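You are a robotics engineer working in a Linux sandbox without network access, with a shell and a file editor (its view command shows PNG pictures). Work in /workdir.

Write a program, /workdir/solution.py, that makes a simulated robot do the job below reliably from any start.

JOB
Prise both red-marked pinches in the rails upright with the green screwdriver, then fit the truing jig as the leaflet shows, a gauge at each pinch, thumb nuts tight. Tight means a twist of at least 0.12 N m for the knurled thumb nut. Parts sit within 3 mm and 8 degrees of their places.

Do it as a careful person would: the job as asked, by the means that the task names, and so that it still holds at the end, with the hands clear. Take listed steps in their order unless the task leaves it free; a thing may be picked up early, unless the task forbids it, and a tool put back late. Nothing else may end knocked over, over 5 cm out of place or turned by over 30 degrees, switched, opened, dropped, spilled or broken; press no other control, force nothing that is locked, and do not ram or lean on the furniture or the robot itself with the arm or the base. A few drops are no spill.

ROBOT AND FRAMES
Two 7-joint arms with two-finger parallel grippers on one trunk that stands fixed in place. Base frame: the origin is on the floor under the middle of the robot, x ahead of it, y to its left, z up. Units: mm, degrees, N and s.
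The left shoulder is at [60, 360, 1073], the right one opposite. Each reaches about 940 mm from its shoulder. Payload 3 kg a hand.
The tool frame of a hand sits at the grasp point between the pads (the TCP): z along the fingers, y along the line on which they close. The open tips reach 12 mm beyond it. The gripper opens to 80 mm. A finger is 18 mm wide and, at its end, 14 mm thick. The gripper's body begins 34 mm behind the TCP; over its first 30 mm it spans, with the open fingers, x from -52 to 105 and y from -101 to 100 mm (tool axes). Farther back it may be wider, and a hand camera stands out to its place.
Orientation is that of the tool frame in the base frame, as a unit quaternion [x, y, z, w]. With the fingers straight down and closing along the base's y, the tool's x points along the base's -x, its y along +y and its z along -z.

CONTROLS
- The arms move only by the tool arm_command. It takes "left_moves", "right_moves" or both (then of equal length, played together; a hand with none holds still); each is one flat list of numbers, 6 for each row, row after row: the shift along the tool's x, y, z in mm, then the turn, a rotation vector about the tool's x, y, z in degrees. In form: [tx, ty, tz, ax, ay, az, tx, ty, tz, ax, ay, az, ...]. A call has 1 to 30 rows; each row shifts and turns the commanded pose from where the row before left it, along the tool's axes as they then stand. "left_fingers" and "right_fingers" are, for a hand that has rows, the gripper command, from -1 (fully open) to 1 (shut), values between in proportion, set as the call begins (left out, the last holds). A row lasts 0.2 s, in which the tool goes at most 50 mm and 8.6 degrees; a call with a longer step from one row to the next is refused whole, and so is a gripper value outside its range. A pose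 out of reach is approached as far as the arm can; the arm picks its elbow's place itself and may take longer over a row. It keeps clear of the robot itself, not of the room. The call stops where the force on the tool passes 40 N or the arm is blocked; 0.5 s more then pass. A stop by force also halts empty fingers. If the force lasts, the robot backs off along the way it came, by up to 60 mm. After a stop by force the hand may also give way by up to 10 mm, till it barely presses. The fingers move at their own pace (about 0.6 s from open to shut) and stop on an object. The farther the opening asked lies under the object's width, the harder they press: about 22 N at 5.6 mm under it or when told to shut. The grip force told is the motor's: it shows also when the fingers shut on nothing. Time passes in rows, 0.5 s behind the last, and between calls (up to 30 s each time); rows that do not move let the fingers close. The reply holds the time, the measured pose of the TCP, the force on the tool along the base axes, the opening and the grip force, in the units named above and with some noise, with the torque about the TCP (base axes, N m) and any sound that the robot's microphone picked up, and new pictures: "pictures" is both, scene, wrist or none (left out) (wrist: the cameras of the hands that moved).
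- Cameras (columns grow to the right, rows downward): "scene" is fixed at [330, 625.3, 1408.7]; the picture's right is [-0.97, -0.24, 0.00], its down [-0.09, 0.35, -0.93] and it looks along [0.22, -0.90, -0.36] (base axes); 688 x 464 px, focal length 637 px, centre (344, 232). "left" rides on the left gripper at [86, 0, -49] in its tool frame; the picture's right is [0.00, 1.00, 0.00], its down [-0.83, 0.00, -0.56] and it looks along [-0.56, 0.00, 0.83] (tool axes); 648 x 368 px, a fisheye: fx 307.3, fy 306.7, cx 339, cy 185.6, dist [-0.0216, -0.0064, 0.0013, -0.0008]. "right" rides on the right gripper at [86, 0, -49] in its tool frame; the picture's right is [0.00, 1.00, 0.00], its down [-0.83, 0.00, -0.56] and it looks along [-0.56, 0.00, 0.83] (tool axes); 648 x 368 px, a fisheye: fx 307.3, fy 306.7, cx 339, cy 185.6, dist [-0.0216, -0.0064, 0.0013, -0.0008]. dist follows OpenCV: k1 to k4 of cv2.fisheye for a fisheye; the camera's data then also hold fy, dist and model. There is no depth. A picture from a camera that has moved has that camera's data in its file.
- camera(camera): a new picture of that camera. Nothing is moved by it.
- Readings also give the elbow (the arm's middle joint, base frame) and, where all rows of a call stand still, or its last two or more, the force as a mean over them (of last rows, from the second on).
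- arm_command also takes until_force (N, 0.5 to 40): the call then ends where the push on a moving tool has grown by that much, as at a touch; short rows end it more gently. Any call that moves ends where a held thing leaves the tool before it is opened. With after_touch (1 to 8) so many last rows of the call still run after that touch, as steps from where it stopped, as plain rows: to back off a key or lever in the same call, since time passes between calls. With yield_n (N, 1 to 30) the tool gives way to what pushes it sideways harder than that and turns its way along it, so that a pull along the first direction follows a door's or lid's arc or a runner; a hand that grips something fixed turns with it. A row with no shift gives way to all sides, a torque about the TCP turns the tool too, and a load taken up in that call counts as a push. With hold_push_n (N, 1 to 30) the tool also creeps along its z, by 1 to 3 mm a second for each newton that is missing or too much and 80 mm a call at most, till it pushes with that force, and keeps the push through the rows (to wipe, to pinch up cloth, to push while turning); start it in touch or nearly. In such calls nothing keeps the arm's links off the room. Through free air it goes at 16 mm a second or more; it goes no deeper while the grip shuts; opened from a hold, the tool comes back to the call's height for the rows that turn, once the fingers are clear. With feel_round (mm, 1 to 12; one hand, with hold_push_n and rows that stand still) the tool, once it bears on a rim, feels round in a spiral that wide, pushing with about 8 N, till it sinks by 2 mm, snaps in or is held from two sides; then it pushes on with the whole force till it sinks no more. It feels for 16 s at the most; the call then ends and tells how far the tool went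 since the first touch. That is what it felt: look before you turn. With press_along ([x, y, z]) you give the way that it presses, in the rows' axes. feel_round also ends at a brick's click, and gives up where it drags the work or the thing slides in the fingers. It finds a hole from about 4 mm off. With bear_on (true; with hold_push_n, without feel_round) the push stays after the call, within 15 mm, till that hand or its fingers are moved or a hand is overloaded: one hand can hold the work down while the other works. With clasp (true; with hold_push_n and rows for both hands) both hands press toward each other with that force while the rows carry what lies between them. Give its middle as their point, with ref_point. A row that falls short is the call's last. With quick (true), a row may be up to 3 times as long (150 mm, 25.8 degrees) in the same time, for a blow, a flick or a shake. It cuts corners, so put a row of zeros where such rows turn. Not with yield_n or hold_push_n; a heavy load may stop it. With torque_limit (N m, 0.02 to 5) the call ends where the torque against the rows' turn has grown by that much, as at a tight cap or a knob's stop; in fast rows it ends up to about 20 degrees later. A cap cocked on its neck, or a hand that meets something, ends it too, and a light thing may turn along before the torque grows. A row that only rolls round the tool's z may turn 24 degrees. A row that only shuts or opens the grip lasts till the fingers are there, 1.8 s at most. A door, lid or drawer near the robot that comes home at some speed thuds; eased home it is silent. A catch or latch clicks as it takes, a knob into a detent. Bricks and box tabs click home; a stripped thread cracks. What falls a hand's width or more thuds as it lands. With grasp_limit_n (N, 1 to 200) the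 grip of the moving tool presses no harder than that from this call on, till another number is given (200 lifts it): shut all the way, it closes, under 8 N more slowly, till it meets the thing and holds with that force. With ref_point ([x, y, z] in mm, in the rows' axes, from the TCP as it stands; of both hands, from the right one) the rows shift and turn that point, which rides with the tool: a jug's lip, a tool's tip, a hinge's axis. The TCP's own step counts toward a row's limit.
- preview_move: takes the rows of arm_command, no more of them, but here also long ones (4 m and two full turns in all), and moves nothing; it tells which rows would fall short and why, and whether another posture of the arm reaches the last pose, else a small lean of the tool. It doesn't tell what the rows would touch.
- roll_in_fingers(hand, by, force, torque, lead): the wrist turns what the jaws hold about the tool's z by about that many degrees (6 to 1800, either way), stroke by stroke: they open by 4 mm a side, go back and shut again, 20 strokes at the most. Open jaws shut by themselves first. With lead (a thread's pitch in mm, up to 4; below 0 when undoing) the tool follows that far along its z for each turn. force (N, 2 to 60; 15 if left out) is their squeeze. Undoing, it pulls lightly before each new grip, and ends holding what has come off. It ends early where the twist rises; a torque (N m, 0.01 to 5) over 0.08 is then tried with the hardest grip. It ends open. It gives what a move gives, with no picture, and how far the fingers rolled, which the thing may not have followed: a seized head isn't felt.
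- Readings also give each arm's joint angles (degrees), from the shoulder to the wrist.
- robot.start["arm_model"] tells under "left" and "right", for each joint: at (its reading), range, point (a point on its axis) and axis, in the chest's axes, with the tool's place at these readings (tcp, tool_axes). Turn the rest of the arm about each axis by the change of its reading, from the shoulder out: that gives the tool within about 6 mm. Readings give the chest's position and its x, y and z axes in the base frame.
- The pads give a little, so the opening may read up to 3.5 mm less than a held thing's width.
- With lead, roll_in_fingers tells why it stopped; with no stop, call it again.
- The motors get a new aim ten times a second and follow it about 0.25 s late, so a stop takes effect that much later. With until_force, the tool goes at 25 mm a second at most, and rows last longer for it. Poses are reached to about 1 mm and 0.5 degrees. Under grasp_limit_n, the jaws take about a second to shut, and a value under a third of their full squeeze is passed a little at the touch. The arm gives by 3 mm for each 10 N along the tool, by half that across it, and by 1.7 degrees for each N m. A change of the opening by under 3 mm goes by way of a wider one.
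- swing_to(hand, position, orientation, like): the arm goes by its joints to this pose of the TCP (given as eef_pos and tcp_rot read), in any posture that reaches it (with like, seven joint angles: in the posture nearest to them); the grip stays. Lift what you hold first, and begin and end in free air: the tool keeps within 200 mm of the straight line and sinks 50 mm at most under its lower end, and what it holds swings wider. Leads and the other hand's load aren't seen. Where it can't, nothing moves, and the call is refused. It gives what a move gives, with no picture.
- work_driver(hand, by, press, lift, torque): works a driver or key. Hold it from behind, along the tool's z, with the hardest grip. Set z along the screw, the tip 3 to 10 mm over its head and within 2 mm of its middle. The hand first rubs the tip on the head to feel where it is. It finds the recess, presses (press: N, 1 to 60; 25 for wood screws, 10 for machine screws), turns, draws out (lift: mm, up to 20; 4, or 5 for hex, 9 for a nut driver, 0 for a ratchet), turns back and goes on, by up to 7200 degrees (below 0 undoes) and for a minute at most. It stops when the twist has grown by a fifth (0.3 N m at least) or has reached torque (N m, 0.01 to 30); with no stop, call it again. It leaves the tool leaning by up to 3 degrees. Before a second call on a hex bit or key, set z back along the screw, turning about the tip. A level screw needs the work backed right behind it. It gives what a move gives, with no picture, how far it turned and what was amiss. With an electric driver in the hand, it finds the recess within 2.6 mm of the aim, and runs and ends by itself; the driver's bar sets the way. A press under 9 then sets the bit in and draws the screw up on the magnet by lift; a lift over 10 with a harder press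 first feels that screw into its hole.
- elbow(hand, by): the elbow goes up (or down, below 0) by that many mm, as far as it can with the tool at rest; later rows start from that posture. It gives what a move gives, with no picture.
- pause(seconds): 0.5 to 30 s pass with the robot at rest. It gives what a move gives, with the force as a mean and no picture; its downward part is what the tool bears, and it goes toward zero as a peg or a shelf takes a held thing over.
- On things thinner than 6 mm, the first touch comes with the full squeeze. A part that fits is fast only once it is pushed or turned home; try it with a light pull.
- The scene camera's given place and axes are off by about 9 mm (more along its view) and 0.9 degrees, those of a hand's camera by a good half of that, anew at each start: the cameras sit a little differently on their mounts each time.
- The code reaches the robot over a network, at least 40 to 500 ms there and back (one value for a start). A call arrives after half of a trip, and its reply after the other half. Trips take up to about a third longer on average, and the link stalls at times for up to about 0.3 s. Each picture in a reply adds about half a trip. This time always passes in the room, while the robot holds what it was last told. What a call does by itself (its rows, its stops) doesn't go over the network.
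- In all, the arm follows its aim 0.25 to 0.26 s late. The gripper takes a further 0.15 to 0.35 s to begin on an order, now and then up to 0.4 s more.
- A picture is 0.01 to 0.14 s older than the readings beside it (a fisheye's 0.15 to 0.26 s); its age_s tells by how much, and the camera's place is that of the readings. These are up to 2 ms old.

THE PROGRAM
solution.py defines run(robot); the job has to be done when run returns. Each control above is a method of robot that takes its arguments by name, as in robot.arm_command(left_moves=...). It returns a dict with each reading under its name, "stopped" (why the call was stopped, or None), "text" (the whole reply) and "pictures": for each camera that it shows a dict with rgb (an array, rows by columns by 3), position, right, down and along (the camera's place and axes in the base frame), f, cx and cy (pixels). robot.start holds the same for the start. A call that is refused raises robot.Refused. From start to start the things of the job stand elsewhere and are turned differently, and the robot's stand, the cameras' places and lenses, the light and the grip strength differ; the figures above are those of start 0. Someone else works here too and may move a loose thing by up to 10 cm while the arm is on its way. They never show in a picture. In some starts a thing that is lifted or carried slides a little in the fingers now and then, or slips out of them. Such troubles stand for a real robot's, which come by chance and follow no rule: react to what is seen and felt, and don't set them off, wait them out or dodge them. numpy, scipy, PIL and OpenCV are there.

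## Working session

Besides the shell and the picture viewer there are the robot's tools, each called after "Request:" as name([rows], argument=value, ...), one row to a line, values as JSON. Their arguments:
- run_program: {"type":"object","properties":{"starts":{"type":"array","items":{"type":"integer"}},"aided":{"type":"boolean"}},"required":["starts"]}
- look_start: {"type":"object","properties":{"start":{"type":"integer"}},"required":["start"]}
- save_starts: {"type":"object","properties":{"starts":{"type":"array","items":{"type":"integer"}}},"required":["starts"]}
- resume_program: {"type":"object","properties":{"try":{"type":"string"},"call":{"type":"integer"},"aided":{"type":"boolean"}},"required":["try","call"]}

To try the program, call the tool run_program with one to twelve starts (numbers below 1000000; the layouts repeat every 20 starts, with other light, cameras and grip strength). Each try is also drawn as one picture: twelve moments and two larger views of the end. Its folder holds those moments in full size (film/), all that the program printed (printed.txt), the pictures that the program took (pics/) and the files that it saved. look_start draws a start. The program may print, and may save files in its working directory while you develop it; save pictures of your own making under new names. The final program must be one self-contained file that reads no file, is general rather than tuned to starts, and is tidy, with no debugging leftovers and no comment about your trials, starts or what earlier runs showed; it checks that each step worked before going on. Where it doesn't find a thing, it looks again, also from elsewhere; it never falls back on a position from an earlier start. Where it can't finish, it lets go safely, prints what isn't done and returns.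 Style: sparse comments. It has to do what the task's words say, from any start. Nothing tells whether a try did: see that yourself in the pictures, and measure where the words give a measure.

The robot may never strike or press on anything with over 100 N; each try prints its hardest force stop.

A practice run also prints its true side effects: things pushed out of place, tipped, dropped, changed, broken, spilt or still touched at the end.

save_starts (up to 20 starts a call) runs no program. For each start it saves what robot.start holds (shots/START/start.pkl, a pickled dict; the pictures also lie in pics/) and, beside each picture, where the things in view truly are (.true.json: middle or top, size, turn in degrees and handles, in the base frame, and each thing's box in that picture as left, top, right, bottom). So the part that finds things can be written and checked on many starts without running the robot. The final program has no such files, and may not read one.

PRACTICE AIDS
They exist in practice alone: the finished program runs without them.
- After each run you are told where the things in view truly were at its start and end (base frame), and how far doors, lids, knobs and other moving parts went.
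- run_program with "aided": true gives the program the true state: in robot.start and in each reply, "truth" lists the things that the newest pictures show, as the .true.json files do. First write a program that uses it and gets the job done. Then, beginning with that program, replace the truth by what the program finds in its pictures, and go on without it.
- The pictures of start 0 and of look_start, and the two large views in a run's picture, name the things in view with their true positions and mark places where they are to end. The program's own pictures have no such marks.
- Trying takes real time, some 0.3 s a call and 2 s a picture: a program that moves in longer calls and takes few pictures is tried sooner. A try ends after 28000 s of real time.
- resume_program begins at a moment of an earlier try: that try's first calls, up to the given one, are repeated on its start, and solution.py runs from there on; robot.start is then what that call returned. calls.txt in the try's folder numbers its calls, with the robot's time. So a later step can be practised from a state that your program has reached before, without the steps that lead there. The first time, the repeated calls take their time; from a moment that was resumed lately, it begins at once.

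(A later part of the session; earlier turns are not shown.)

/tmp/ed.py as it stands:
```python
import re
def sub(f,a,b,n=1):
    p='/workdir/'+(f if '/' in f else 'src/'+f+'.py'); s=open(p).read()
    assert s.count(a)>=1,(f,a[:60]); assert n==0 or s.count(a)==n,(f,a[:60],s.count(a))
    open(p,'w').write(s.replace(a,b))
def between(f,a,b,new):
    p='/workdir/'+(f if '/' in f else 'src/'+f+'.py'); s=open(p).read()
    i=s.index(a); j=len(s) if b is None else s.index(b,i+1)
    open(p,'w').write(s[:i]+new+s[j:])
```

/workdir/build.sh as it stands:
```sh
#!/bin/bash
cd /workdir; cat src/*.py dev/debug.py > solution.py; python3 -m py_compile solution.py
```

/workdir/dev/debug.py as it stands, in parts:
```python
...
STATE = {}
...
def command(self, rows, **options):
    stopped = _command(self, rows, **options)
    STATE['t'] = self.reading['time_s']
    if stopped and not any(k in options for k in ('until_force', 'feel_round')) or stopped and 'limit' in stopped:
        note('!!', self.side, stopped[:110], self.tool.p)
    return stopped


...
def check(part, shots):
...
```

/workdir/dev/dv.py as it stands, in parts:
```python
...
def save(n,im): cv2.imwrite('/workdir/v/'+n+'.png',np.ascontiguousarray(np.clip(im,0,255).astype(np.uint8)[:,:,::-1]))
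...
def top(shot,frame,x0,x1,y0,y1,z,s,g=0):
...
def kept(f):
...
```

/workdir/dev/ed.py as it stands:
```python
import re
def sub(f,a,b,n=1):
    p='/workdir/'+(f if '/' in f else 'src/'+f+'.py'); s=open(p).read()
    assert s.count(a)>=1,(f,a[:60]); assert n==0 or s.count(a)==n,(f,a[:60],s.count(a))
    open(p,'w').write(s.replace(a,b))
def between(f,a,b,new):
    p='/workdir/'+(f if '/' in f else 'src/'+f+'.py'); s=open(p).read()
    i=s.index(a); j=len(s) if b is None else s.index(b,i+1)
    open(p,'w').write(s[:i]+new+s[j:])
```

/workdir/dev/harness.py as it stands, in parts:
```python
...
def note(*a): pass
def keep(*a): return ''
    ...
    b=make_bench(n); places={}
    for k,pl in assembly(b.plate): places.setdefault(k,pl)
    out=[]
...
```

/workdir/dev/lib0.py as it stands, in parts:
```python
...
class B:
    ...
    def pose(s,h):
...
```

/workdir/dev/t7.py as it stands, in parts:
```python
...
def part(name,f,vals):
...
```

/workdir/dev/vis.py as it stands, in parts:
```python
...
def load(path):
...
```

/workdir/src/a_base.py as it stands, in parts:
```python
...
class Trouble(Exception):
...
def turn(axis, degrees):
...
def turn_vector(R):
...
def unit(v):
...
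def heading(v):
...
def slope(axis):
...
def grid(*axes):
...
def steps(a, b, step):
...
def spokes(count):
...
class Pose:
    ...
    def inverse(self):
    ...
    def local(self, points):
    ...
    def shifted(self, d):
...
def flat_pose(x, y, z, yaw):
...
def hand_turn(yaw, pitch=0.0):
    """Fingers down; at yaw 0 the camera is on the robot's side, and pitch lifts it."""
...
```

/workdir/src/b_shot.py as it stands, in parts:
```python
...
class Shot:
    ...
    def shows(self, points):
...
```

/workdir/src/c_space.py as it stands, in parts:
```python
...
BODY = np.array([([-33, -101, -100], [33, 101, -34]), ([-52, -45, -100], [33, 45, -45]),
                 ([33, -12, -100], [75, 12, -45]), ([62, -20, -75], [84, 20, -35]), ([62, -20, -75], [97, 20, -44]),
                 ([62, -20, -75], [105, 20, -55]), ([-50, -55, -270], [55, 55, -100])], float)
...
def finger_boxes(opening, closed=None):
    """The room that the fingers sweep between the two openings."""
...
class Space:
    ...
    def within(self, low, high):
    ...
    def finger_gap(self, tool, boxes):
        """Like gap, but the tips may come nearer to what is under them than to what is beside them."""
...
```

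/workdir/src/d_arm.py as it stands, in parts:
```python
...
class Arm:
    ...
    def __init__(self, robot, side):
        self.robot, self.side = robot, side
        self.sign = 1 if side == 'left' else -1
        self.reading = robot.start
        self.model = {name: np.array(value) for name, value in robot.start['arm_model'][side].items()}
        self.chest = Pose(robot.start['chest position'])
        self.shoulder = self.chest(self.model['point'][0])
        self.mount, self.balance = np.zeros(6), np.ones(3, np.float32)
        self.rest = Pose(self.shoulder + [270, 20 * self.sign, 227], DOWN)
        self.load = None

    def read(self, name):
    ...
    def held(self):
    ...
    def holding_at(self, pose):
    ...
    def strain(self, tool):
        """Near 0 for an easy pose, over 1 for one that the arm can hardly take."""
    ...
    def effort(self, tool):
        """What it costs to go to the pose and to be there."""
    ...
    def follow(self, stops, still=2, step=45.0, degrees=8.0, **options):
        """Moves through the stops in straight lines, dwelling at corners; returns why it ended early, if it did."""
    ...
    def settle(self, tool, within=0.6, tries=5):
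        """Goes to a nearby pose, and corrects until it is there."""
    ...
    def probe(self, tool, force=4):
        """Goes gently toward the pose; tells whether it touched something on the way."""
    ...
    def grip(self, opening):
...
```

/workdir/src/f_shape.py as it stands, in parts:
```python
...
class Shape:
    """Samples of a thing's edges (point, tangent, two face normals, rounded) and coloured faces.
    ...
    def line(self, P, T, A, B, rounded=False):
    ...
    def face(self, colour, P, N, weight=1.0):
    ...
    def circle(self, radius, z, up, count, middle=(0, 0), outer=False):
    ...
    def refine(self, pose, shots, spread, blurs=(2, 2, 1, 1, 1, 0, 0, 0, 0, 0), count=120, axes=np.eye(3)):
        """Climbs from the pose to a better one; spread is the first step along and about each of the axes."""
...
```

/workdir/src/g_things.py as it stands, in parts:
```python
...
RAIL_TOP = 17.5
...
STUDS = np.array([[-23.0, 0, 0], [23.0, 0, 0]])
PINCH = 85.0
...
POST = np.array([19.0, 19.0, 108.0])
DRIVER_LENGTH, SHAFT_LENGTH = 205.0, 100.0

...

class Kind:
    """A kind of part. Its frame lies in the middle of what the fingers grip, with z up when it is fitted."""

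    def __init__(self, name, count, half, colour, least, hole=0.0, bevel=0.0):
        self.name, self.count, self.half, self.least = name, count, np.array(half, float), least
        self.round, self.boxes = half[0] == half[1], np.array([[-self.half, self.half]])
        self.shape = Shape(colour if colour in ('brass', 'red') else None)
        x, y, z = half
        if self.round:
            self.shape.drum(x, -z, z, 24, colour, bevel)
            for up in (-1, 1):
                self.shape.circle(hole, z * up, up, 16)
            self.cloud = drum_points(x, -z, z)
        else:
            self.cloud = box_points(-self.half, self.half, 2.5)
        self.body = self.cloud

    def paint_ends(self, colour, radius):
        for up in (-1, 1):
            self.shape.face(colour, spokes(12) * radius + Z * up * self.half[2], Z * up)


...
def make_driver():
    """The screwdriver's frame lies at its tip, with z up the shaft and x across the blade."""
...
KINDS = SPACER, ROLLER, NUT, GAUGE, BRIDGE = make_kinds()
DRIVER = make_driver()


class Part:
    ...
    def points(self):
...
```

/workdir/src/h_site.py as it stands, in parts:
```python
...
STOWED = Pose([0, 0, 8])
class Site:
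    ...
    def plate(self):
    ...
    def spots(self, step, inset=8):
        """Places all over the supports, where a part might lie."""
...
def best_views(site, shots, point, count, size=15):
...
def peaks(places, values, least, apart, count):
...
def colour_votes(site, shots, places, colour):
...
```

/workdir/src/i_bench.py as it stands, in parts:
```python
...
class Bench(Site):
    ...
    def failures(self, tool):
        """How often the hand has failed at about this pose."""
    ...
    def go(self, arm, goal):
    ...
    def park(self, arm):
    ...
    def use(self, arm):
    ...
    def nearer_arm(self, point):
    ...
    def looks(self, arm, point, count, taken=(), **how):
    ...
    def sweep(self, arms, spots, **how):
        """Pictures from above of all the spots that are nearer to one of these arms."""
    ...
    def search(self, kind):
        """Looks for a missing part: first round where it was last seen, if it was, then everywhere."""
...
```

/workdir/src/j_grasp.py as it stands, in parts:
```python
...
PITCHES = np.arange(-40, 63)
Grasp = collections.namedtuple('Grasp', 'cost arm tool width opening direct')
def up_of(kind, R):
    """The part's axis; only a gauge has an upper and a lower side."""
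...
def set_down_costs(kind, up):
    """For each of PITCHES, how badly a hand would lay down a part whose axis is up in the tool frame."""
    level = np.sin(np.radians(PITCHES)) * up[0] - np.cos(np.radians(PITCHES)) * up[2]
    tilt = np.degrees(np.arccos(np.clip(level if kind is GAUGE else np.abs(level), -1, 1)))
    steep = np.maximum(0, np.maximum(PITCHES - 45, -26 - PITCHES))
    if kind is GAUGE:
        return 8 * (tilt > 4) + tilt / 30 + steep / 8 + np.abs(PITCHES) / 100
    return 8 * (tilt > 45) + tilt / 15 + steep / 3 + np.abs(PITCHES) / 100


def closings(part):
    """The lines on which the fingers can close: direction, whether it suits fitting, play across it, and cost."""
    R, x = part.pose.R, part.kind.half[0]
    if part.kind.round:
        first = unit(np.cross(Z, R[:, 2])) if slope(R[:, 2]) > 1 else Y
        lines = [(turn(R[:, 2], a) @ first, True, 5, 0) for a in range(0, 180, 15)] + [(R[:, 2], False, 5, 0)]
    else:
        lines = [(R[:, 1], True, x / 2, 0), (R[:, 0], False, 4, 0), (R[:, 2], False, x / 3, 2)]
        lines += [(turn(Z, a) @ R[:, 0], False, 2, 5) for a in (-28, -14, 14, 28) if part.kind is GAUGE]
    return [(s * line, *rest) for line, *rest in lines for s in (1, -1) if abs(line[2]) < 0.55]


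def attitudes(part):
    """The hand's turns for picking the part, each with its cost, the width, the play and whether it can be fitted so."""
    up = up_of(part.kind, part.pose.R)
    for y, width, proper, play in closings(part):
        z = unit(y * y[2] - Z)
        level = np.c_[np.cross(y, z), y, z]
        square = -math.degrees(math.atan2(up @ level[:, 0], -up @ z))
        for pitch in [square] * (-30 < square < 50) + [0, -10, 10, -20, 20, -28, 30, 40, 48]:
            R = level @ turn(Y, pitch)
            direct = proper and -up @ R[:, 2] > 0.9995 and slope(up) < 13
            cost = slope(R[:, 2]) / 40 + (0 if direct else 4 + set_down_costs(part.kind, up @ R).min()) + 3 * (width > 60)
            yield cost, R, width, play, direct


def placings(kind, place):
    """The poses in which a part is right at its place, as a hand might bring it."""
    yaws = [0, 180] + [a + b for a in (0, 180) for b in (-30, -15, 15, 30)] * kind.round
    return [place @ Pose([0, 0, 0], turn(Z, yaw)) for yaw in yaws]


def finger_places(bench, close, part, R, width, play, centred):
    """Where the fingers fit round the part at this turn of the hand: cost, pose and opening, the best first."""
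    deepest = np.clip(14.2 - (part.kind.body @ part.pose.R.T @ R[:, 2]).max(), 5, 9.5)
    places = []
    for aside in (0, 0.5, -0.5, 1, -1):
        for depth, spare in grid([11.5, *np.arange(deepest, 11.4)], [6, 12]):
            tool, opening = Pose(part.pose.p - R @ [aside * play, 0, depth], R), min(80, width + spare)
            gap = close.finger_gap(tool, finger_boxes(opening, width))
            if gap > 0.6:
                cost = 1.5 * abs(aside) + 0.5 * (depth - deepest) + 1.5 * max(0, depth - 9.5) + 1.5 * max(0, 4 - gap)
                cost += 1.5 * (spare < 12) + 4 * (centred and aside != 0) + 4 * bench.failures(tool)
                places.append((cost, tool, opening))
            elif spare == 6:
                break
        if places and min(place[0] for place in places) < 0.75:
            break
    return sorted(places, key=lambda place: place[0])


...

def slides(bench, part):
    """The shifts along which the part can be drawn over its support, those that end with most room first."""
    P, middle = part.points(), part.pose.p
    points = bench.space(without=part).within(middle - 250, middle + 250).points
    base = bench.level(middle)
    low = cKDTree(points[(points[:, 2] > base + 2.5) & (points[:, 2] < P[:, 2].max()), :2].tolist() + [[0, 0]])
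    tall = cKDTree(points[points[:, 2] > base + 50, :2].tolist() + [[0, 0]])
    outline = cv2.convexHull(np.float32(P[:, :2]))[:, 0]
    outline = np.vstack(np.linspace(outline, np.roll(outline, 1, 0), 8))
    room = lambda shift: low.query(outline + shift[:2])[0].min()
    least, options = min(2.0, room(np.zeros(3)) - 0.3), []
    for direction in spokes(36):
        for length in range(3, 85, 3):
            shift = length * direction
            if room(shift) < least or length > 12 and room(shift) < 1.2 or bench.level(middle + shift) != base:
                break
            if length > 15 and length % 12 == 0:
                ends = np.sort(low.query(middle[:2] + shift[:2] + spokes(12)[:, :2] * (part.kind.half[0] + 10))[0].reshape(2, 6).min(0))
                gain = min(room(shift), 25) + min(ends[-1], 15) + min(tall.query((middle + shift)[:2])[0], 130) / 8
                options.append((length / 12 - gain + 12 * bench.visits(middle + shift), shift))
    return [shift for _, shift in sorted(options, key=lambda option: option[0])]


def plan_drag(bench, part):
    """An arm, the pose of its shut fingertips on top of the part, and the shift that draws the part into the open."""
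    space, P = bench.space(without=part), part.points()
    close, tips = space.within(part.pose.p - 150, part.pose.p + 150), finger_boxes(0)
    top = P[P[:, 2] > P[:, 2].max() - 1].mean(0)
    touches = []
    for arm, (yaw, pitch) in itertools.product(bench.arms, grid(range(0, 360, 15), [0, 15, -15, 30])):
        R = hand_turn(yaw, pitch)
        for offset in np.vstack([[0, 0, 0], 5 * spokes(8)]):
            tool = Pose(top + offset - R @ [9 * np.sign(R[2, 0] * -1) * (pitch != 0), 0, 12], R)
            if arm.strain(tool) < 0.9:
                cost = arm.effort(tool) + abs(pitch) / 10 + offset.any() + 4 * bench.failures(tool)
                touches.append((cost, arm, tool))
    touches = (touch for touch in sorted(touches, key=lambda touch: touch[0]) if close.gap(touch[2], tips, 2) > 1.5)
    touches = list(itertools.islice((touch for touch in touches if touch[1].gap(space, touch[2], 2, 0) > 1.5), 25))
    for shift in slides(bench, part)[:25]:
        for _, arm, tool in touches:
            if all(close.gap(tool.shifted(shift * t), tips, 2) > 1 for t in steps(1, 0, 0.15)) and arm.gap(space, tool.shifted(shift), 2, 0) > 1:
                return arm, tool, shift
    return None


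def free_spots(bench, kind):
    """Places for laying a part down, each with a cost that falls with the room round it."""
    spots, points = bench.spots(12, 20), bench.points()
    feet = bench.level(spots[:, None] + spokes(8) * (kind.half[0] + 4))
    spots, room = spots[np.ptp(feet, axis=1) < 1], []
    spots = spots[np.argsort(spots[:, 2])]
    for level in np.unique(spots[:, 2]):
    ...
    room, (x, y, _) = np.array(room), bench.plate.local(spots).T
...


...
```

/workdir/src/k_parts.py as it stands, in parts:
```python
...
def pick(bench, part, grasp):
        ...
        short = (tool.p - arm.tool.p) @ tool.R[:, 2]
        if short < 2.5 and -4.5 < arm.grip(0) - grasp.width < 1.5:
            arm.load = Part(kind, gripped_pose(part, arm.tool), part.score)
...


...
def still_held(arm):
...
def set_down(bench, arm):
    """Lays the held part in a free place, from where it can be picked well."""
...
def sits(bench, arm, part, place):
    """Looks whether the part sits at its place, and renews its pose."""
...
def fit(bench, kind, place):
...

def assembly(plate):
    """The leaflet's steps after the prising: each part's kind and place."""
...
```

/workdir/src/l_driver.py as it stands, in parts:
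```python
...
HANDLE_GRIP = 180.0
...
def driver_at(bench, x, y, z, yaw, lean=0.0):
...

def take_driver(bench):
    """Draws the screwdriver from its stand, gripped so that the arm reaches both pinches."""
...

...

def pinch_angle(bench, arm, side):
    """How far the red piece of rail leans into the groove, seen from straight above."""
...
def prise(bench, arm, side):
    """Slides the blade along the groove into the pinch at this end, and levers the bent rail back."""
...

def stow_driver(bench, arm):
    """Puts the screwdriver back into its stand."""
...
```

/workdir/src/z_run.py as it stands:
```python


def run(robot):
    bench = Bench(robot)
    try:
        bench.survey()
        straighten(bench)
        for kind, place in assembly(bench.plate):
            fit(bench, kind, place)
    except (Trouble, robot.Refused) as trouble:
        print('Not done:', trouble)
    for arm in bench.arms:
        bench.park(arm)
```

```bash
cd /workdir; python3 - <<'E'
exec(open('/workdir/dev/ed.py').read())
between('j_grasp','def attitudes(part):','def placings(','''def attitudes(part):
    """The hand's turns for picking the part, each with its cost, the play and whether it can be fitted so."""
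    up = up_of(part.kind, part.pose.R)
    for y, proper, play, extra in closings(part):
        z = unit(y * y[2] - Z)
        level = np.c_[np.cross(y, z), y, z]
        square = -math.degrees(math.atan2(up @ level[:, 0], -up @ z))
        for pitch in [square] * (-30 < square < 50) + [0, -10, 10, -20, 20, -28, 30, 40, 48]:
            R = level @ turn(Y, pitch)
            direct = proper and -up @ R[:, 2] > 0.9995 and slope(up) < 13
            cost = extra + slope(R[:, 2]) / 40 + (0 if direct else 4 + set_down_costs(part.kind, up @ R).min())
            yield cost, R, play, direct


''')
sub('j_grasp',"(R[:, 0], False, 4, 0)","(R[:, 0], False, 4, 3 * (x > 30))")
between('j_grasp','def finger_places(','def slides(','''def finger_places(bench, close, part, R, play, centred):
    """Where the fingers fit round the part at this turn of the hand: cost, pose, width and opening, the best first."""
    _, y, z = (part.kind.cloud @ part.pose.R.T @ R).T
    width, middle = np.ptp(y), (y.max() + y.min()) / 2
    lip = -max(z[side * y > (side * y).max() - 0.3].min() for side in (-1, 1))
    shallowest = max(11.5, 8 + lip)
    deepest = np.clip(14.2 - (part.kind.body @ part.pose.R.T @ R[:, 2]).max(), 5, 9.5)
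    places = []
    for aside in (0, 0.5, -0.5, 1, -1):
        for depth, spare in itertools.product(steps(shallowest, deepest, 1.2), (6, 12)):
            tool, opening = Pose(part.pose.p - R @ [aside * play, -middle, depth], R), min(80, width + spare)
            gap = close.finger_gap(tool, finger_boxes(opening, width))
            if gap > 0.6:
                cost = 1.5 * abs(aside) + 0.5 * (depth - deepest) + 1.5 * np.clip(depth - shallowest + 2, 0, 2)
                cost += 1.5 * max(0, 4 - gap) + 1.5 * (spare < 12) + 4 * (centred and aside != 0)
                places.append((cost + 4 * bench.failures(tool), tool, width, opening))
            elif spare == 6:
                break
        if places and min(place[0] for place in places) < 0.75:
            break
    return sorted(places, key=lambda place: place[0])


def plan_grasp(bench, part, place=None):
    """The best way to pick the part, if possible such that it can go straight to the place."""
    middle, centred = part.pose.p, part.kind is NUT
    space = bench.space(without=part)
    close = space.within(middle - 50 - part.kind.half[0], middle + 50 + part.kind.half[0])
    options, best = [], Grasp(30, *[None] * 5)
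    for arm in bench.arms:
        reaches = place is not None and arm.strain(Pose(place.p + 40 * Z, hand_turn(-45 * arm.sign))) < 0.8
        for cost, R, play, direct in attitudes(part):
            tool = Pose(middle - 8 * R[:, 2], R)
            if arm.strain(tool) < 0.95:
                options.append((cost + arm.effort(tool) + 4 * (direct and not reaches), arm, R, play, direct and reaches))
    for cost, arm, R, play, direct in sorted(options, key=lambda option: option[0]):
        if cost > best.cost:
            break
        for extra, tool, width, opening in finger_places(bench, close, part, R, play, centred and direct)[:4]:
            room = cost + extra < best.cost and space.gap(tool, BODY, 12)
            total = cost + extra + (12 - room) / 5
            if room > 3 and total < best.cost and arm.gap(space, tool.shifted(-42 * R[:, 2]), 6, opening) >= 6:
                best = Grasp(total, arm, tool, width, opening, direct and not (centred and abs(tool.local(middle)[0]) > 1))
    return best if best.arm else None


''')
between('j_grasp','def plan_drag(','def free_spots(','''def plan_drag(bench, part):
    """An arm, the pose of its shut fingertips on top of the part, and the shift that draws the part into the open."""
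    space, P, middle = bench.space(without=part), part.points(), part.pose.p
    close, tips = space.within(middle - 150, middle + 150), finger_boxes(0)
    touches = []
    for yaw, pitch, x, y in grid(range(0, 360, 15), [0, 15, -15, 30], [0, -6, 6], [0, -6, 6, -11, 11]):
        R = hand_turn(yaw, pitch)
        tool = Pose(middle - R @ [x - 9 * np.sign(pitch), y, 12], R)
        L = tool.local(P)
        under = (np.abs(L[:, :2]) < [10, 15]).all(1)
        tool = tool.shifted(R[:, 2] * (L[under, 2].min(initial=12) - 12))
        cost = abs(pitch) / 10 + math.hypot(x, y) / 4 + 4 * bench.failures(tool)
        touches += [(cost + arm.effort(tool), arm, tool) for arm in bench.arms if arm.strain(tool) < 0.9]
    touches = (touch for touch in sorted(touches, key=lambda touch: touch[0]) if close.gap(touch[2], tips, 2) > 1.5)
    touches = list(itertools.islice((touch for touch in touches if touch[1].gap(space, touch[2], 2, 0) > 1.5), 25))
    for shift in slides(bench, part)[:25]:
        for _, arm, tool in touches:
            if all(close.gap(tool.shifted(shift * t), tips, 2) > 1 for t in steps(1, 0, 0.15)):
                if arm.gap(space, tool.shifted(shift), 2, 0) > 1:
                    return arm, tool, shift
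    return None


''')
sub('k_parts',"-4.5 < arm.grip(0) - grasp.width < 1.5","-max(4.5, grasp.width / 5) < arm.grip(0) - grasp.width < 1.5")
E
export OMP_NUM_THREADS=1; python3 -c "
exec(open('/workdir/dev/dv.py').read())
print(hand_turn(0,15)@[9,0,12],hand_turn(0,15)@[-9,0,12])"
(timeout 550 python3 dev/harness.py 0 1 2 3 4 5 6 7 8 9 > /tmp/h1.txt 2>&1 &  timeout 550 python3 dev/harness.py 10 11 12 13 14 15 16 17 18 19 > /tmp/h2.txt 2>&1; wait); cat /tmp/h1.txt /tmp/h2.txt
```

```text
[-11.8    0.    -9.26] [  5.59   0.   -13.92]
0 ro(-38,-149,13 t29) 8 3s | sp(34,-61,16 t0) 11 11s | br(-90,1,4 t0) 10 5s | th(-120,-235,10 t89) 19 1s
1 ro(-138,-287,20 t17) 6 1s | ro(47,-334,10 t16) 6 0s | th(8,-155,11 t89) 10 1s
2 ga(100,-322,19 t0) 6 0s
3 br(-35,244,4 t0) 13 4s
4 br(-77,219,4 t0) 8 2s
5 ro(-135,-319,12 t25) 8 3s | sp(118,-267,4 t0) 10 2s
6 ro(60,-100,11 t23) 7 5s | ro(59,-41,12 t23) 7 8s | br(-63,227,4 t0) 10 2s
7 ga(72,-140,19 t0) 6 0s | sp(22,85,16 t0) 12 8s | sp(-125,-332,4 t0) NONE 2s drag 2s (array([35., -6.]), 15, 4) | br(-74,234,4 t0) 8 1s | th(-59,-82,10 t89) 17 1s
8 ga(76,-216,19 t0) 7 1s | sp(-31,13,16 t0) 11D 6s | sp(26,-26,16 t0) 11D 5s
9 ga(195,-276,19 t0) 8 0s | sp(63,-156,4 t0) NONE 4s drag 3s (array([ 8., 23.]), 0, 2) | sp(-30,46,16 t0) 11D 8s
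10 ga(50,-206,25 t0) 5 0s | sp(113,-266,4 t0) 10 2s | ro(57,-86,12 t25) 8 6s | sp(25,-27,16 t0) 12D 6s | br(-95,-11,4 t0) 9 2s
11 sp(-31,73,16 t0) 11 7s | sp(31,-92,16 t0) 11 6s | th(-116,-186,10 t89) 14 2s | th(-71,-333,10 t89) 9 1s
12 ga(114,-270,19 t0) 7 1s | ro(-129,-225,17 t89) 25 3s | th(-17,-149,16 t23) 8 3s | th(10,-342,12 t34) 9 2s
13 ga(66,-127,19 t0) 7 1s | sp(-20,-103,17 t8) 9D 3s | br(-53,197,4 t0) 10 2s
14 ga(81,-150,8 t89) 23 4s | sp(74,-13,4 t0) 10 7s | sp(112,-275,4 t0) 9 3s | ro(-125,-221,10 t17) 6 1s | sp(17,15,17 t10) NONE 6s drag 4s (array([28., 23.]), 15, 3) | br(-117,121,4 t0) 8 0s
15 ga(64,-135,19 t0) 8 2s | ga(154,-265,19 t0) 9 0s | ro(-62,-133,11 t20) 7 4s | br(-60,213,4 t0) 9 1s
16 sp(23,64,16 t0) 11 8s
17 ga(160,-271,19 t0) 8 0s | ro(-53,-84,14 t31) 8 9s | sp(18,43,17 t9) 17 5s | sp(19,-16,17 t8) NONE 5s drag 3s (array([ 23., -28.]), 0, 3)
18 ga(56,-144,19 t0) 8 2s | sp(140,-278,4 t0) 10 2s | sp(87,-234,9 t89) 21 1s | br(-52,266,4 t0) 11 2s
19 ro(-9,-146,17 t66) 9 1s | sp(-25,-21,16 t0) 17 5s | br(-81,207,4 t0) 8 1s
```

```bash
cd /workdir; cut -c1-170 data/r018/44/log.txt | tail -5; tail -22 runs/018_start44/calls.txt | cut -c1-200; ls runs/018_start44; grep -n -B3 -A3 "lost it" data/r018/*/log.txt | cut -c1-170 | head -60
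```

```text
 150     spacer [-125.3 -116.8   -8. ] 0 0.56 TRUE[ 0.4 -0.3 -0. ] t0 
 173 driver grip 40
 176 elbow left [-115.4  414.9 1343. ] [-113.1  412.1 1343. ] None
 194 !! left stopped in row 17 (left hand): the held thing left the tool; the commanded pose is now the measured one [ 569.1  225.3 1269.1]
 204 end: real 283 s, cpu 32 s, 33 pictures
100 144.7 s preview_move
101 147.9 s arm_command
102 148.2 s camera
103 149.1 s preview_move
104 150.9 s arm_command
105 151.2 s camera
106 167.8 s preview_move
107 173.7 s arm_command
108 176.0 s arm_command
109 177.1 s elbow
110 177.5 s preview_move
111 180.4 s arm_command
112 182.0 s arm_command
113 183.4 s arm_command
114 186.7 s arm_command
115 188.2 s arm_command
116 190.4 s arm_command
117 194.6 s arm_command
118 195.0 s preview_move
119 199.5 s arm_command
120 199.9 s preview_move
121 204.4 s arm_command
calls.txt
film
film.png
log.txt
pics
printed.txt
solution.py
survey001.pkl
data/r018/41/log.txt-128- 842   hover 0.86 [0.2 0.2 0. ]
data/r018/41/log.txt-129- 852 !! right stopped in row 8 (right hand): the held thing left the tool; the commanded pose is now the measured one [ 440.4  110.7 1018.7]
data/r018/41/log.txt-130- 852   picked -0.1 False 0.2 [ 0.5 -0.   9.5]
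data/r018/41/log.txt:131: 852   lost it
data/r018/41/log.txt-132- 868 search bridge 0 3 [(array([-104.5,  110.7,   -7.5]), 0.71)] 
data/r018/41/log.txt-133- 874 inspect bridge left [-104.4  110.2   -7.5] 0 0.63 TRUE[ 0.5 -0.5 -0.2] t0
data/r018/41/log.txt-134- 874   grasp left 2.0 [  0.    0.    0.  -92.7] [0.  0.  9.5] 36.0 True
--
data/r018/43/log.txt-65- 469   hover 0.45 [0.2 0.1 0. ]
data/r018/43/log.txt-66- 482   picked -0.7 False 15.8 [-0.8  0.   7.6]
data/r018/43/log.txt-67- 485 !! right stopped in row 8 (right hand): the held thing left the tool; the commanded pose is now the measured one [ 438.6  -84.3 1034.2]
data/r018/43/log.txt:68: 485   lost it
data/r018/43/log.txt-69- 494 search gauge 0 3 [(array([-62.3, -12.7,  -4. ]), 0.2)] 
data/r018/43/log.txt-70- 511 inspect gauge right [-63.1 -12.7  -4. ] 90 0.25 TRUE[1.2 0.4 0.1] t90
data/r018/43/log.txt-71- 511   no grasp
--
data/r018/46/log.txt-179-1603   hover 0.39 [ 0. -0.  0.]
data/r018/46/log.txt-180-1614 !! right stopped in row 5 (right hand): the held thing left the tool; the commanded pose is now the measured one [ 416.3   -1.  1049.2]
data/r018/46/log.txt-181-1614   picked 0.0 False 0.0 [0.6 0.  7.7]
data/r018/46/log.txt:182:1614   lost it
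data/r018/46/log.txt-183-1624 inspect thumb nut right [  90.7 -335.9   -4.5] 0 0.42 TRUE[ 0.4 -0.9 -0.5] t0
data/r018/46/log.txt-184-1624   grasp right 0.7 [ 0.  0.  0. 90.] [0.  0.  6.7] 34.0 True
data/r018/46/log.txt-185-1630   hover 0.48 [-0.   0.4  0. ]
```

```bash
cd /workdir; grep -n "roll" data/r018/4[12568]/log.txt | grep -v roller | cut -c1-210 | head -50; sed -n '/thumb nut right/,$p' data/r018/45/log.txt | tail -22 | cut -c1-170
```

```text
data/r018/41/log.txt:153:1009   roll [ 517.2   -0.3 1026.8] None 970.0
data/r018/41/log.txt:154:1009   roll [ 516.8    0.2 1023.7] None 900.0
data/r018/41/log.txt:155:1009   roll [ 517.1   -0.2 1022.4] the twist at the wrist rose to the torque asked for 427.0
data/r018/41/log.txt:163:1221   roll [ 562.8   -0.4 1026.6] None 1110.0
data/r018/41/log.txt:164:1221   roll [ 562.9   -0.2 1024.7] None 900.0
data/r018/41/log.txt:165:1221   roll [ 562.9   -0.2 1024.2] the twist at the wrist rose to the torque asked for 364.0
data/r018/42/log.txt:182:1579   roll [ 566.9  -99.6 1027. ] None 1000.0
data/r018/42/log.txt:183:1579   roll [ 567.3 -100.5 1023.1] None 900.0
data/r018/42/log.txt:184:1579   roll [ 567.1 -100.2 1021.5] the twist at the wrist rose to the torque asked for 416.0
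data/r018/42/log.txt:192:1795   roll [ 612.9  -99.7 1029.7] None 940.0
data/r018/42/log.txt:193:1795   roll [ 612.8  -99.6 1026.3] None 900.0
data/r018/42/log.txt:194:1795   roll [ 613.  -100.2 1024.5] the twist at the wrist rose to the torque asked for 598.0
data/r018/45/log.txt:154:1166   roll [ 567.3   -0.4 1026.6] None 1140.0
data/r018/45/log.txt:155:1166   roll [ 567.     0.1 1023.1] None 900.0
data/r018/45/log.txt:156:1166   roll [ 566.7   -0.1 1022.4] the twist at the wrist rose to the torque asked for 293.0
data/r018/45/log.txt:168:1404   roll [ 613.    -0.3 1024.5] None 1120.0
data/r018/45/log.txt:169:1404   roll [ 613.3   -0.6 1021.2] None 900.0
data/r018/45/log.txt:170:1404   roll [ 612.5   -0.7 1021.1] the twist at the wrist rose to the torque asked for 397.0
data/r018/46/log.txt:170:1203   roll [ 416.7    0.4 1027.1] None 950.0
data/r018/46/log.txt:171:1203   roll [ 417.     0.  1023.8] None 900.0
data/r018/46/log.txt:172:1203   roll [ 414.9    0.9 1023.6] None 900.0
data/r018/46/log.txt:173:1203   roll [ 417.3   -0.5 1023. ] None 720.0
data/r018/46/log.txt:174:1203   roll [ 417.     0.  1022.1] None 900.0
data/r018/46/log.txt:175:1203   roll [ 417.     0.  1021.9] None 720.0
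data/r018/48/log.txt:156:1064   roll [ 516.9   -0.2 1028.1] None 960.0
data/r018/48/log.txt:157:1064   roll [ 517.     0.2 1024. ] None 900.0
data/r018/48/log.txt:158:1064   roll [ 517.4    0.4 1022.7] the twist at the wrist rose to the torque asked for 417.0
data/r018/48/log.txt:166:1271   roll [ 562.9    0.2 1026.6] None 990.0
data/r018/48/log.txt:167:1271   roll [ 562.7    0.  1023.8] None 900.0
data/r018/48/log.txt:168:1271   roll [ 562.7    0.4 1022.9] None 900.0
data/r018/48/log.txt:169:1271   roll [ 562.3   -0.7 1021.9] None 857.0
data/r018/48/log.txt:170:1271   roll [ 562.6    0.6 1022. ] the twist at the wrist rose to the torque asked for 181.0
1152   load 0.33 [ 1.1 -0.  -0. ] TRUE[ 0.1 -0.2  0.5] t0
1161   down 10.8 of 11.0 [0.5 0.5]
1166   feel 8.5 [-0.2 -0.2]
1166   roll [ 567.3   -0.4 1026.6] None 1140.0
1166   roll [ 567.     0.1 1023.1] None 900.0
1166   roll [ 566.7   -0.1 1022.4] the twist at the wrist rose to the torque asked for 293.0
1346   sits thumb nut 0.25 [ 0.1 -0.   1.1] 2.7 TRUE[-0.2  0.2 -0.5] t0
1354 inspect thumb nut right [   0.1 -340.4   -4.5] 0 0.51 TRUE[ 0.2 -0.5 -0.5] t0
1354   grasp right 2.0 [ 0.  0.  0. 90.] [0.  0.  6.7] 34.0 True
1360   hover 0.19 [-0.   0.5  0. ]
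1368 inspect thumb nut right [   0.1 -340.6   -4.5] 0 0.32 TRUE[ 0.2 -0.3 -0.5] t0
1368   grasp right 2.8 [ 0.  0.  0. 90.] [0.  0.  6.7] 34.0 True
1375   hover 0.2 [0.2 0.7 0. ]
1385   picked -1.3 False 20.8 [ 0.7 -0.   5.4]
1390   load 0.36 [ 1.3 -0.   0. ] TRUE[0.4 0.1 0.2] t0
1399   down 11.6 of 11.0 [0.1 0.8]
1404   feel 8.2 [-0.4 -0. ]
1404   roll [ 613.    -0.3 1024.5] None 1120.0
1404   roll [ 613.3   -0.6 1021.2] None 900.0
1404   roll [ 612.5   -0.7 1021.1] the twist at the wrist rose to the torque asked for 397.0
1602   sits thumb nut 0.36 [-0.3  0.4  0.2] 3.3 TRUE[ 0.2 -0.2  0.3] t0
1609 end: real 2072 s, cpu 104 s, 129 pictures
```

```bash
cd /workdir; OMP_NUM_THREADS=1 python3 - <<'E'
exec(open('/workdir/dev/dv.py').read())
S,p,site=kept('data/r018/44/survey001.pkl')
d=site.fixed['driver']
c=d(150*Z)
ok=[s for s in S if s.shows(d(np.array([100*Z,205*Z]))).all()]
ok.sort(key=lambda s:unit(s.eye.p-c)[2])
ims=[]
for s in ok[:3]:
    r=unit((s.eye.p-c)*[1,1,0]); F=Pose(d.p,np.c_[Z,np.cross(r,Z),r])
    ims.append(top(s,F,90,215,-30,30,0,4,10)); print(s.eye.p-c)
S2,p2,site=kept('data/r018/45/driver001.pkl')
for s in S2[:2]:
    r=unit((s.eye.p-p2.p)*[1,1,0]); F=Pose(p2.p,np.c_[Z,np.cross(r,Z),r])
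    ims.append(top(s,F,-5,120,-30,30,0,4,10))
save('a',np.hstack(ims))
E
```

```text
[-193.29 -443.04   65.22]
[-207.84  -94.03  237.15]
```

View /workdir/v/a.png

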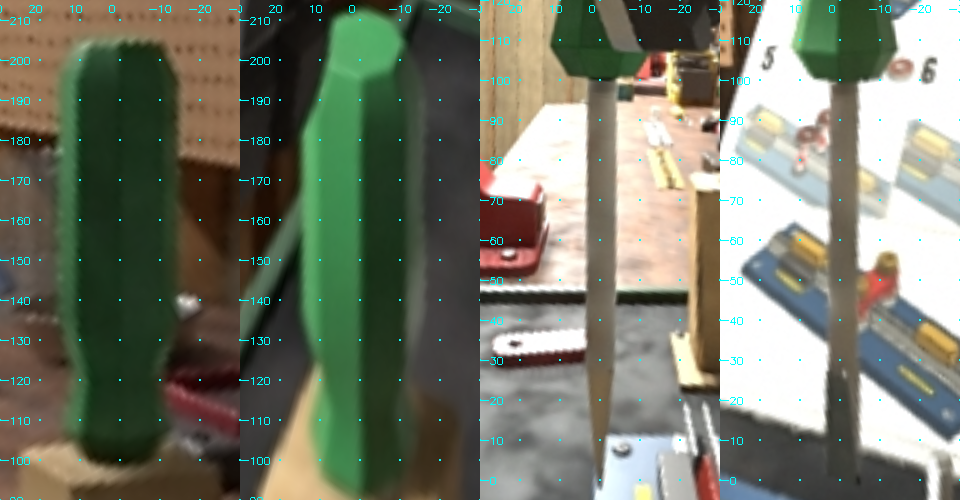

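```bash
cd /workdir; python3 - <<'E'
exec(open('/workdir/dev/ed.py').read())
sub('g_things','''class Kind:
''','''def handle_shape():
    """The screwdriver's outline, however it is rolled; the origin is the middle of its handle."""
    shape, out = Shape('green'), spokes(16)
    for z in steps(12, 202, 7):
        radius = np.interp(z, [99, 100, 107, 120, 140, 195, 205], [3.5, 9, 12.5, 10.5, 14.5, 14.5, 10])
        shape.line(out * radius + Z * (z - HANDLE_MIDDLE), Z, out @ turn(Z, 11.25), out @ turn(Z, -11.25), True)
    shape.circle(10, DRIVER_LENGTH - HANDLE_MIDDLE, 1, 16, outer=True)
    for z in steps(105, 201, 12):
        shape.face('green', spokes(8) * 9 + Z * (z - HANDLE_MIDDLE), spokes(8))
    return shape


class Kind:
''')
sub('g_things','DRIVER_LENGTH, SHAFT_LENGTH = 205.0, 100.0','DRIVER_LENGTH, SHAFT_LENGTH, HANDLE_MIDDLE = 205.0, 100.0, 155.0')
sub('g_things','DRIVER = make_driver()\n','DRIVER, HANDLE = make_driver(), handle_shape()\n')

between('l_driver','def take_driver(','def pinch_angle(','''def grip_driver(bench, arm, tool, approach):
    """Grips the handle at this pose of the hand, coming by way of the offset; tells whether the hand has it."""
    arm.grip(48)
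    if not bench.go(arm, tool.shifted(1.5 * approach)):
        return False
    arm.settle(tool.shifted(approach), 1)
    arm.probe(tool, 6)
    if np.linalg.norm(arm.tool.p - tool.p) < 5:
        arm.settle(tool, 0.8)
        if abs(arm.grip(0) - 27.5) < 2.5:
            driver = bench.fixed.pop('driver')
            arm.load = Part(DRIVER, Pose(arm.tool.local(driver.p) * [1, 0, 1], tool.R.T @ driver.R))
            arm.load.width = arm.opening
            return True
        arm.grip(48)
    bench.failed.append(tool)
    arm.follow([tool.shifted(2 * approach)], step=12)
    return False


def draw_driver(bench, arm):
    """Draws the screwdriver from its stand, gripped so that the arm reaches both pinches."""
    stowed = bench.fixed['driver']
    work = [driver_at(bench, 0, y, z, -90 * arm.sign, lean) for y in (PINCH, -PINCH) for z, lean in ((70, 0), (0, 22), (0, -22))]
    grips = [Pose(HANDLE_GRIP * Z, hand_turn(0, -pitch)) for pitch in range(0, 50, 5)]
    tool = stowed @ min(grips, key=lambda g: max(0.55, *[arm.strain(p @ g) for p in work + [stowed.shifted(125 * Z)]]))
    note('driver grip', round(slope(tool.R[:, 2])))
    if grip_driver(bench, arm, tool, 35 * Z - 10 * tool.R[:, 2]):
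        arm.follow([arm.tool.shifted(125 * Z)], step=8)


def lift_driver(bench, arm):
    """Picks up the screwdriver from where it lies, at a slant that lets the hand hold it upright."""
    lying, options = bench.fixed.pop('driver'), []
    space, bench.fixed['driver'] = bench.space(arm), lying
    for along, pitch, back in grid([180, 167, 154, 192], range(30, 90, 10), [0, 3, 6]):
        R = hand_turn(0, -pitch)
        tool = lying @ Pose(along * Z - back * R[:, 2], R)
        room = min(4 * space.finger_gap(tool, finger_boxes(48, 28)), space.gap(tool, BODY, 12))
        if room > 2 and arm.strain(tool) < 0.95 and arm.gap(space, tool.shifted(50 * Z), 10, 48) >= 10:
            options.append((pitch / 15 + back / 2 + abs(along - 170) / 15 - room / 3 + arm.effort(tool) + 4 * bench.failures(tool), tool))
    note('lift driver', len(options), options and lying.local(min(options, key=lambda option: option[0])[1].p))
    if options and grip_driver(bench, arm, min(options, key=lambda option: option[0])[1], 35 * Z):
        arm.follow([arm.tool.shifted(70 * Z)], step=8)


def driver_in_stand(bench):
    return np.linalg.norm(bench.fixed['stand'].local(bench.fixed['driver'](SHAFT_LENGTH * Z))[:2]) < 10


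def find_driver(bench, arm):
    """Looks for the screwdriver in its stand, then all over the bench."""
    stowed = bench.fixed['driver'] = bench.fixed['stand'] @ STOWED
    bench.surveyed = False
    shots = bench.looks(arm, stowed(HANDLE_MIDDLE * Z), 3, slants=(40,), distances=(230, 280))
    places = stowed(np.outer(steps(0, 100, 4) + HANDLE_MIDDLE, Z))
    score, pose = HANDLE.search(places, stowed.R[None], shots, [1, 1, 2, 0, 0, 0])
    note('in stand?', round(score, 2), stowed.local(pose.p), keep(shots, 'stand', stowed))
    turns = np.array([turn(Z, yaw) @ turn(Y, tilt) for yaw, tilt in grid(range(0, 360, 10), [100, 90, 80, 65, 45, 25])])
    for slant in (0, 25) * (score < DRIVER.least):
        shots = bench.sweep(bench.arms, bench.spots(125, 40), slants=(slant, 20))
        places = np.vstack([bench.spots(5) + z * Z for z in (20, 45, 80)])
        for peak in peaks(places, colour_votes(bench, shots, places, 'green'), 0.6, 40, 6):
            near = peak + grid(steps(-30, 30, 10), steps(-30, 30, 10), [-8, 8])
            score, pose = max((score, pose), HANDLE.search(near, turns, best_views(bench, shots, peak, 4), [5, 5, 5, 5, 5, 5], 5, 4), key=lambda fit: fit[0])
            note('  lying?', bench.plate.local(peak), round(score, 2), bench.plate.local(pose.p), pose.R[:, 2])
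        keep(shots, 'lying', pose)
        if score > DRIVER.least - 0.15:
            bench.fixed['driver'] = pose @ Pose(-HANDLE_MIDDLE * Z)
            shots = bench.looks(bench.use(arm), pose.p, 3, distances=(200, 240))
            score, pose = HANDLE.refine(pose, shots, [3, 3, 3, 3, 3, 3])
            axis = pose.R[:, 2]
            pose = Pose(pose.p, turn(Z, heading(axis)) @ turn(Y, math.degrees(math.acos(axis[2]))))
            note('  close', round(score, 2), bench.plate.local(pose.p), axis, check(Part(DRIVER, pose @ Pose(-52.5 * Z)), shots), keep(shots, 'close', pose))
            if score > DRIVER.least:
                break
    if score < DRIVER.least:
        raise Trouble('the screwdriver slipped from the hand and was not found')
    bench.fixed['driver'], bench.surveyed = pose @ Pose(-HANDLE_MIDDLE * Z), True


def measure_driver(bench, arm, rolls=(0,)):
    """Has the other hand's camera see where the tip is, and by which of the rolls the blade is turned."""
    other = bench.other(arm)
    tools = [arm.holding_at(driver_at(bench, -40, 0, 75, yaw)) for yaw in range(0, 360, 45)]
    if not bench.go(arm, min(tools, key=lambda tool: -arm.sign * tool.R[0, 1])) or not still_held(arm):
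        return False
    shots = bench.looks(other, arm.held(30 * Z), 3, slants=(65,), distances=(190, 240))
    bench.park(other)
    starts = [arm.held @ flat_pose(0, 0, 0, roll) for roll in rolls]
    fits = [DRIVER.shape.refine(start, shots, [2, 2, 1, 1, 1, 2], (3, 2, 2, 1, 1, 0, 0, 0, 0, 0)) for start in starts]
    score, pose = max(fits, key=lambda fit: fit[0])
    note('driver', len(shots), np.round([f[0] for f in fits], 2).tolist(), arm.held.local(pose.p), turn_vector(arm.held.R.T @ pose.R), keep(shots, 'driver', arm.held))
    if len(shots) > 1 and score > DRIVER.least:
        arm.load.pose = arm.tool.inverse() @ pose
    return still_held(arm)


def hold_driver(bench, arm, for_work):
    """Sees to it that the hand holds the screwdriver, if for work in the grip that it gets in the stand."""
    for attempt in range(8):
        if arm.load and not still_held(arm):
            arm.load = None
            arm.grip(60)
        if not arm.load:
            if attempt > 1 or 'driver' not in bench.fixed:
                find_driver(bench, arm)
            if not for_work and driver_in_stand(bench):
                return
            arm.askew = not driver_in_stand(bench)
            (lift_driver if arm.askew else draw_driver)(bench, bench.use(arm))
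        if arm.load and measure_driver(bench, arm, (0, 45, 90, -45) if arm.askew else (0,)):
            if not (arm.askew and for_work):
                return
            insert_driver(bench, arm)
    raise Trouble('the screwdriver could not be taken up')


''')
between('l_driver','def stow_driver(',None,'''def insert_driver(bench, arm):
    """Feels the held screwdriver into its stand and lets go of it there."""
    stowed = bench.fixed['stand'] @ STOWED
    target = min((stowed @ flat_pose(0, 0, 0, yaw) for yaw in (0, 180)), key=lambda pose: arm.effort(arm.holding_at(pose.shifted(100 * Z))))
    entry = POST[2] - STOWED.p[2]
    at = lambda x, y, z: arm.holding_at(target @ Pose([x, y, z]))
    height = lambda: arm.held.p[2] - stowed.p[2]
    if not bench.go(arm, at(0, 0, entry + 18)):
        return
    for x, y in [(0, 0), (1.3, 0), (-1.3, 0), (0, 2), (0, -2), (2.6, 0), (-2.6, 0)]:
        if not still_held(arm):
            return
        arm.settle(at(x, y, entry + 4), 0.4)
        arm.probe(at(x, y, entry - 12), 3)
        note('stow', x, y, round(height() - entry, 1), stowed.local(arm.held.p))
        if height() < entry - 8:
            arm.probe(at(x, y, -3), 6)
            note('stow', round(height(), 1), stowed.local(arm.held.p))
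            if height() < 25:
                arm.load, bench.fixed['driver'] = None, stowed
                arm.grip(48)
                arm.follow([arm.tool.shifted(55 * Z - 15 * arm.tool.R[:, 2])], step=10)
                return
        arm.follow([arm.tool.shifted(Z * (entry + 4 - height()))], step=8)


def stow_driver(bench, arm):
    for _ in range(4):
        hold_driver(bench, arm, False)
        if arm.load:
            insert_driver(bench, arm)
        if not arm.load:
            return
    raise Trouble('the screwdriver did not go back into its stand')


def straighten(bench, arm, side):
    for attempt in range(5):
        if attempt or not (arm.load and still_held(arm)):
            hold_driver(bench, arm, True)
        if prise(bench, arm, side):
            angle = pinch_angle(bench, bench.other(arm), side)
            bench.use(arm)
            if angle is not None and angle < 2.5:
                return
    raise Trouble('a pinch did not come upright')
''')
sub('d_arm','        self.load = None\n','        self.load, self.askew = None, False\n')
between('k_parts','def assembly(',None,'''def recheck(bench, kind, place):
    """Fits a part anew if it has left its place."""
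    part = min(bench.parts, key=lambda part: np.linalg.norm(part.pose.p - place.p))
    arm = bench.use(bench.nearer_arm(place.p))
    part.fitted = sits(bench, arm, part, place) or sits(bench, arm, part, place)
    if not part.fitted:
        fit(bench, kind, place)


def assembly():
    """The leaflet's steps after the prising: each part's kind and its place on the plate."""
    order = [(GAUGE, flat_pose(0, y, RAIL_TOP + 7, 90)) for y in (PINCH, -PINCH)]
    height = 0.0
    for kind in (SPACER, ROLLER, SPACER, BRIDGE, NUT):
        order += [(kind, Pose(p + Z * (height + kind.half[2]))) for p in ([0 * X] if kind is BRIDGE else STUDS)]
        height += 2 * kind.half[2]
    return order
''')
open('/workdir/src/z_run.py','w').write('''

# ---------------------------------------------------------------- the job

def tasks(bench):
    """The job's steps in their order, each as its name and its action."""
    arm = bench.left
    yield 'finding the things', bench.survey
    yield 'prising the near pinch', lambda: straighten(bench, arm, 1)
    yield 'prising the far pinch', lambda: straighten(bench, arm, -1)
    yield 'putting the screwdriver back', lambda: stow_driver(bench, arm)
    for kind, place in assembly():
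        yield 'fitting a ' + kind.name, lambda kind=kind, place=place: fit(bench, kind, bench.plate @ place)
    for kind, place in assembly()[:2]:
        yield 'checking a ' + kind.name, lambda kind=kind, place=place: recheck(bench, kind, bench.plate @ place)


def let_go(bench, arm):
    if arm.load and arm.load.kind is DRIVER and still_held(arm):
        insert_driver(bench, arm)
    if arm.load:
        set_down(bench, arm)


def run(robot):
    bench = Bench(robot)
    to_do = list(tasks(bench))
    try:
        while to_do:
            to_do[0][1]()
            to_do.pop(0)
        print('Done: both pinches are upright and the jig is fitted.')
    except (Trouble, robot.Refused) as trouble:
        print('Stopped: %s. Not done: %s.' % (trouble, ', '.join(name for name, _ in to_do)))
    for arm in bench.arms if bench.fixed else ():
        try:
            let_go(bench, arm)
            bench.park(arm)
        except (Trouble, robot.Refused) as trouble:
            print('The %s hand is not clear: %s.' % (arm.side, trouble))
''')
sub('j_grasp','''    if kind is GAUGE:
        return 8 * (tilt > 4) + tilt / 30 + steep / 8 + np.abs(PITCHES) / 100
''','''    if kind is DRIVER:
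        return (90 - tilt) / 5 + steep / 3
    if kind is GAUGE:
        return 8 * (tilt > 4) + tilt / 30 + steep / 8 + np.abs(PITCHES) / 100
''')
sub('dev/harness.py',"for k,pl in assembly(b.plate): places.setdefault(k,pl)","for k,pl in assembly(): places.setdefault(k,b.plate@pl)")
sub('dev/debug.py',"    STATE['t'] = self.reading['time_s']\n","    STATE['t'] = self.reading['time_s']\n    if STATE['t'] > STATE.get('cap', 2600):\n        STATE['cap'] = 1e9\n        raise Trouble('time cap')\n")
E
./build.sh; OMP_NUM_THREADS=1 python3 - <<'E'
exec(open('/workdir/dev/dv.py').read())
for f in sorted(glob.glob('data/r018/*/driver*.pkl')):
    S,p,site=kept(f)
    print(f[10:],[round(DRIVER.shape.refine(p@flat_pose(0,0,0,r),S,[2,2,1,1,1,2],(3,2,2,1,1,0,0,0,0,0))[0],2) for r in (0,45,90,-45)], S[0].arm.side)
for f in sorted(glob.glob('data/r018/*/survey*.pkl')):
    S,p,site=kept(f); d=site.fixed['driver']
    V=best_views(site,S,d(170*Z),3)
    sc,po=HANDLE.search(d(np.outer(steps(0,100,4)+155,Z)),d.R[None],V,[1,1,2,0,0,0]); print(len(V),round(sc,2),d.local(po.p))
print(hand_turn(-90)[0,1])
E
```

```text
40/driver001.pkl [np.float64(0.54), np.float64(0.44), np.float64(0.4), np.float64(0.38)] right
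40/driver002.pkl [np.float64(0.53), np.float64(0.43), np.float64(0.39), np.float64(0.41)] right
41/driver001.pkl [np.float64(0.55), np.float64(0.44), np.float64(0.42), np.float64(0.41)] right
41/driver002.pkl [np.float64(0.53), np.float64(0.43), np.float64(0.38), np.float64(0.38)] right
42/driver002.pkl [np.float64(0.53), np.float64(0.43), np.float64(0.44), np.float64(0.45)] right
42/driver003.pkl [np.float64(0.56), np.float64(0.45), np.float64(0.44), np.float64(0.44)] right
43/driver002.pkl [np.float64(0.46), np.float64(0.36), np.float64(0.33), np.float64(0.34)] right
43/driver003.pkl [np.float64(0.44), np.float64(0.36), np.float64(0.32), np.float64(0.36)] right
45/driver001.pkl [np.float64(0.57), np.float64(0.45), np.float64(0.42), np.float64(0.4)] right
45/driver002.pkl [np.float64(0.56), np.float64(0.43), np.float64(0.42), np.float64(0.43)] right
46/driver001.pkl [np.float64(0.45), np.float64(0.32), np.float64(0.29), np.float64(0.35)] right
46/driver002.pkl [np.float64(0.4), np.float64(0.32), np.float64(0.28), np.float64(0.32)] right
47/driver002.pkl [np.float64(0.52), np.float64(0.42), np.float64(0.42), np.float64(0.43)] right
47/driver003.pkl [np.float64(0.52), np.float64(0.39), np.float64(0.4), np.float64(0.42)] right
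48/driver001.pkl [np.float64(0.51), np.float64(0.41), np.float64(0.39), np.float64(0.41)] right
48/driver002.pkl [np.float64(0.51), np.float64(0.42), np.float64(0.37), np.float64(0.36)] right
49/driver001.pkl [np.float64(0.56), np.float64(0.43), np.float64(0.38), np.float64(0.4)] right
49/driver002.pkl [np.float64(0.55), np.float64(0.43), np.float64(0.39), np.float64(0.4)] right
2 0.28 [  0.99  -0.17 154.75]
1 0.25 [ -0.76  -1.14 156.02]
0 -0.6 [  0.31   0.39 154.77]
1 0.32 [ -0.5   0.6 154.5]
1.0
```

```bash
cd /workdir; python3 - <<'E'
exec(open('/workdir/dev/ed.py').read())
sub('l_driver',"for slant in (0, 25) * (score < DRIVER.least):","for slant in (0, 25) * int(score < 0.05):")
sub('l_driver',"        if score > DRIVER.least - 0.15:\n","        if score > 0.05:\n")
sub('l_driver',"""            if score > DRIVER.least:
                break
    if score < DRIVER.least:
""","""            if score > 0.2:
                break
    if score < 0.05:
""")
sub('l_driver',"def stow_driver(bench, arm):\n","def stow_driver(bench):\n    arm = driver_arm(bench)\n")
sub('l_driver',"def straighten(bench, arm, side):\n","def straighten(bench, side):\n    arm = driver_arm(bench)\n")
sub('l_driver',"def grip_driver(",'''def driver_arm(bench):
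    return min(bench.arms, key=lambda arm: np.linalg.norm(bench.fixed['stand'].p - arm.shoulder))


def grip_driver(''')
sub('z_run',"    arm = bench.left\n","")
sub('z_run',"(bench, arm, 1)","(bench, 1)"); sub('z_run',"(bench, arm, -1)","(bench, -1)"); sub('z_run',"stow_driver(bench, arm)","stow_driver(bench)")
E
./build.sh; python3 -m pyflakes solution.py 2>&1 | head
```

```text
python3.13: No module named pyflakes
```

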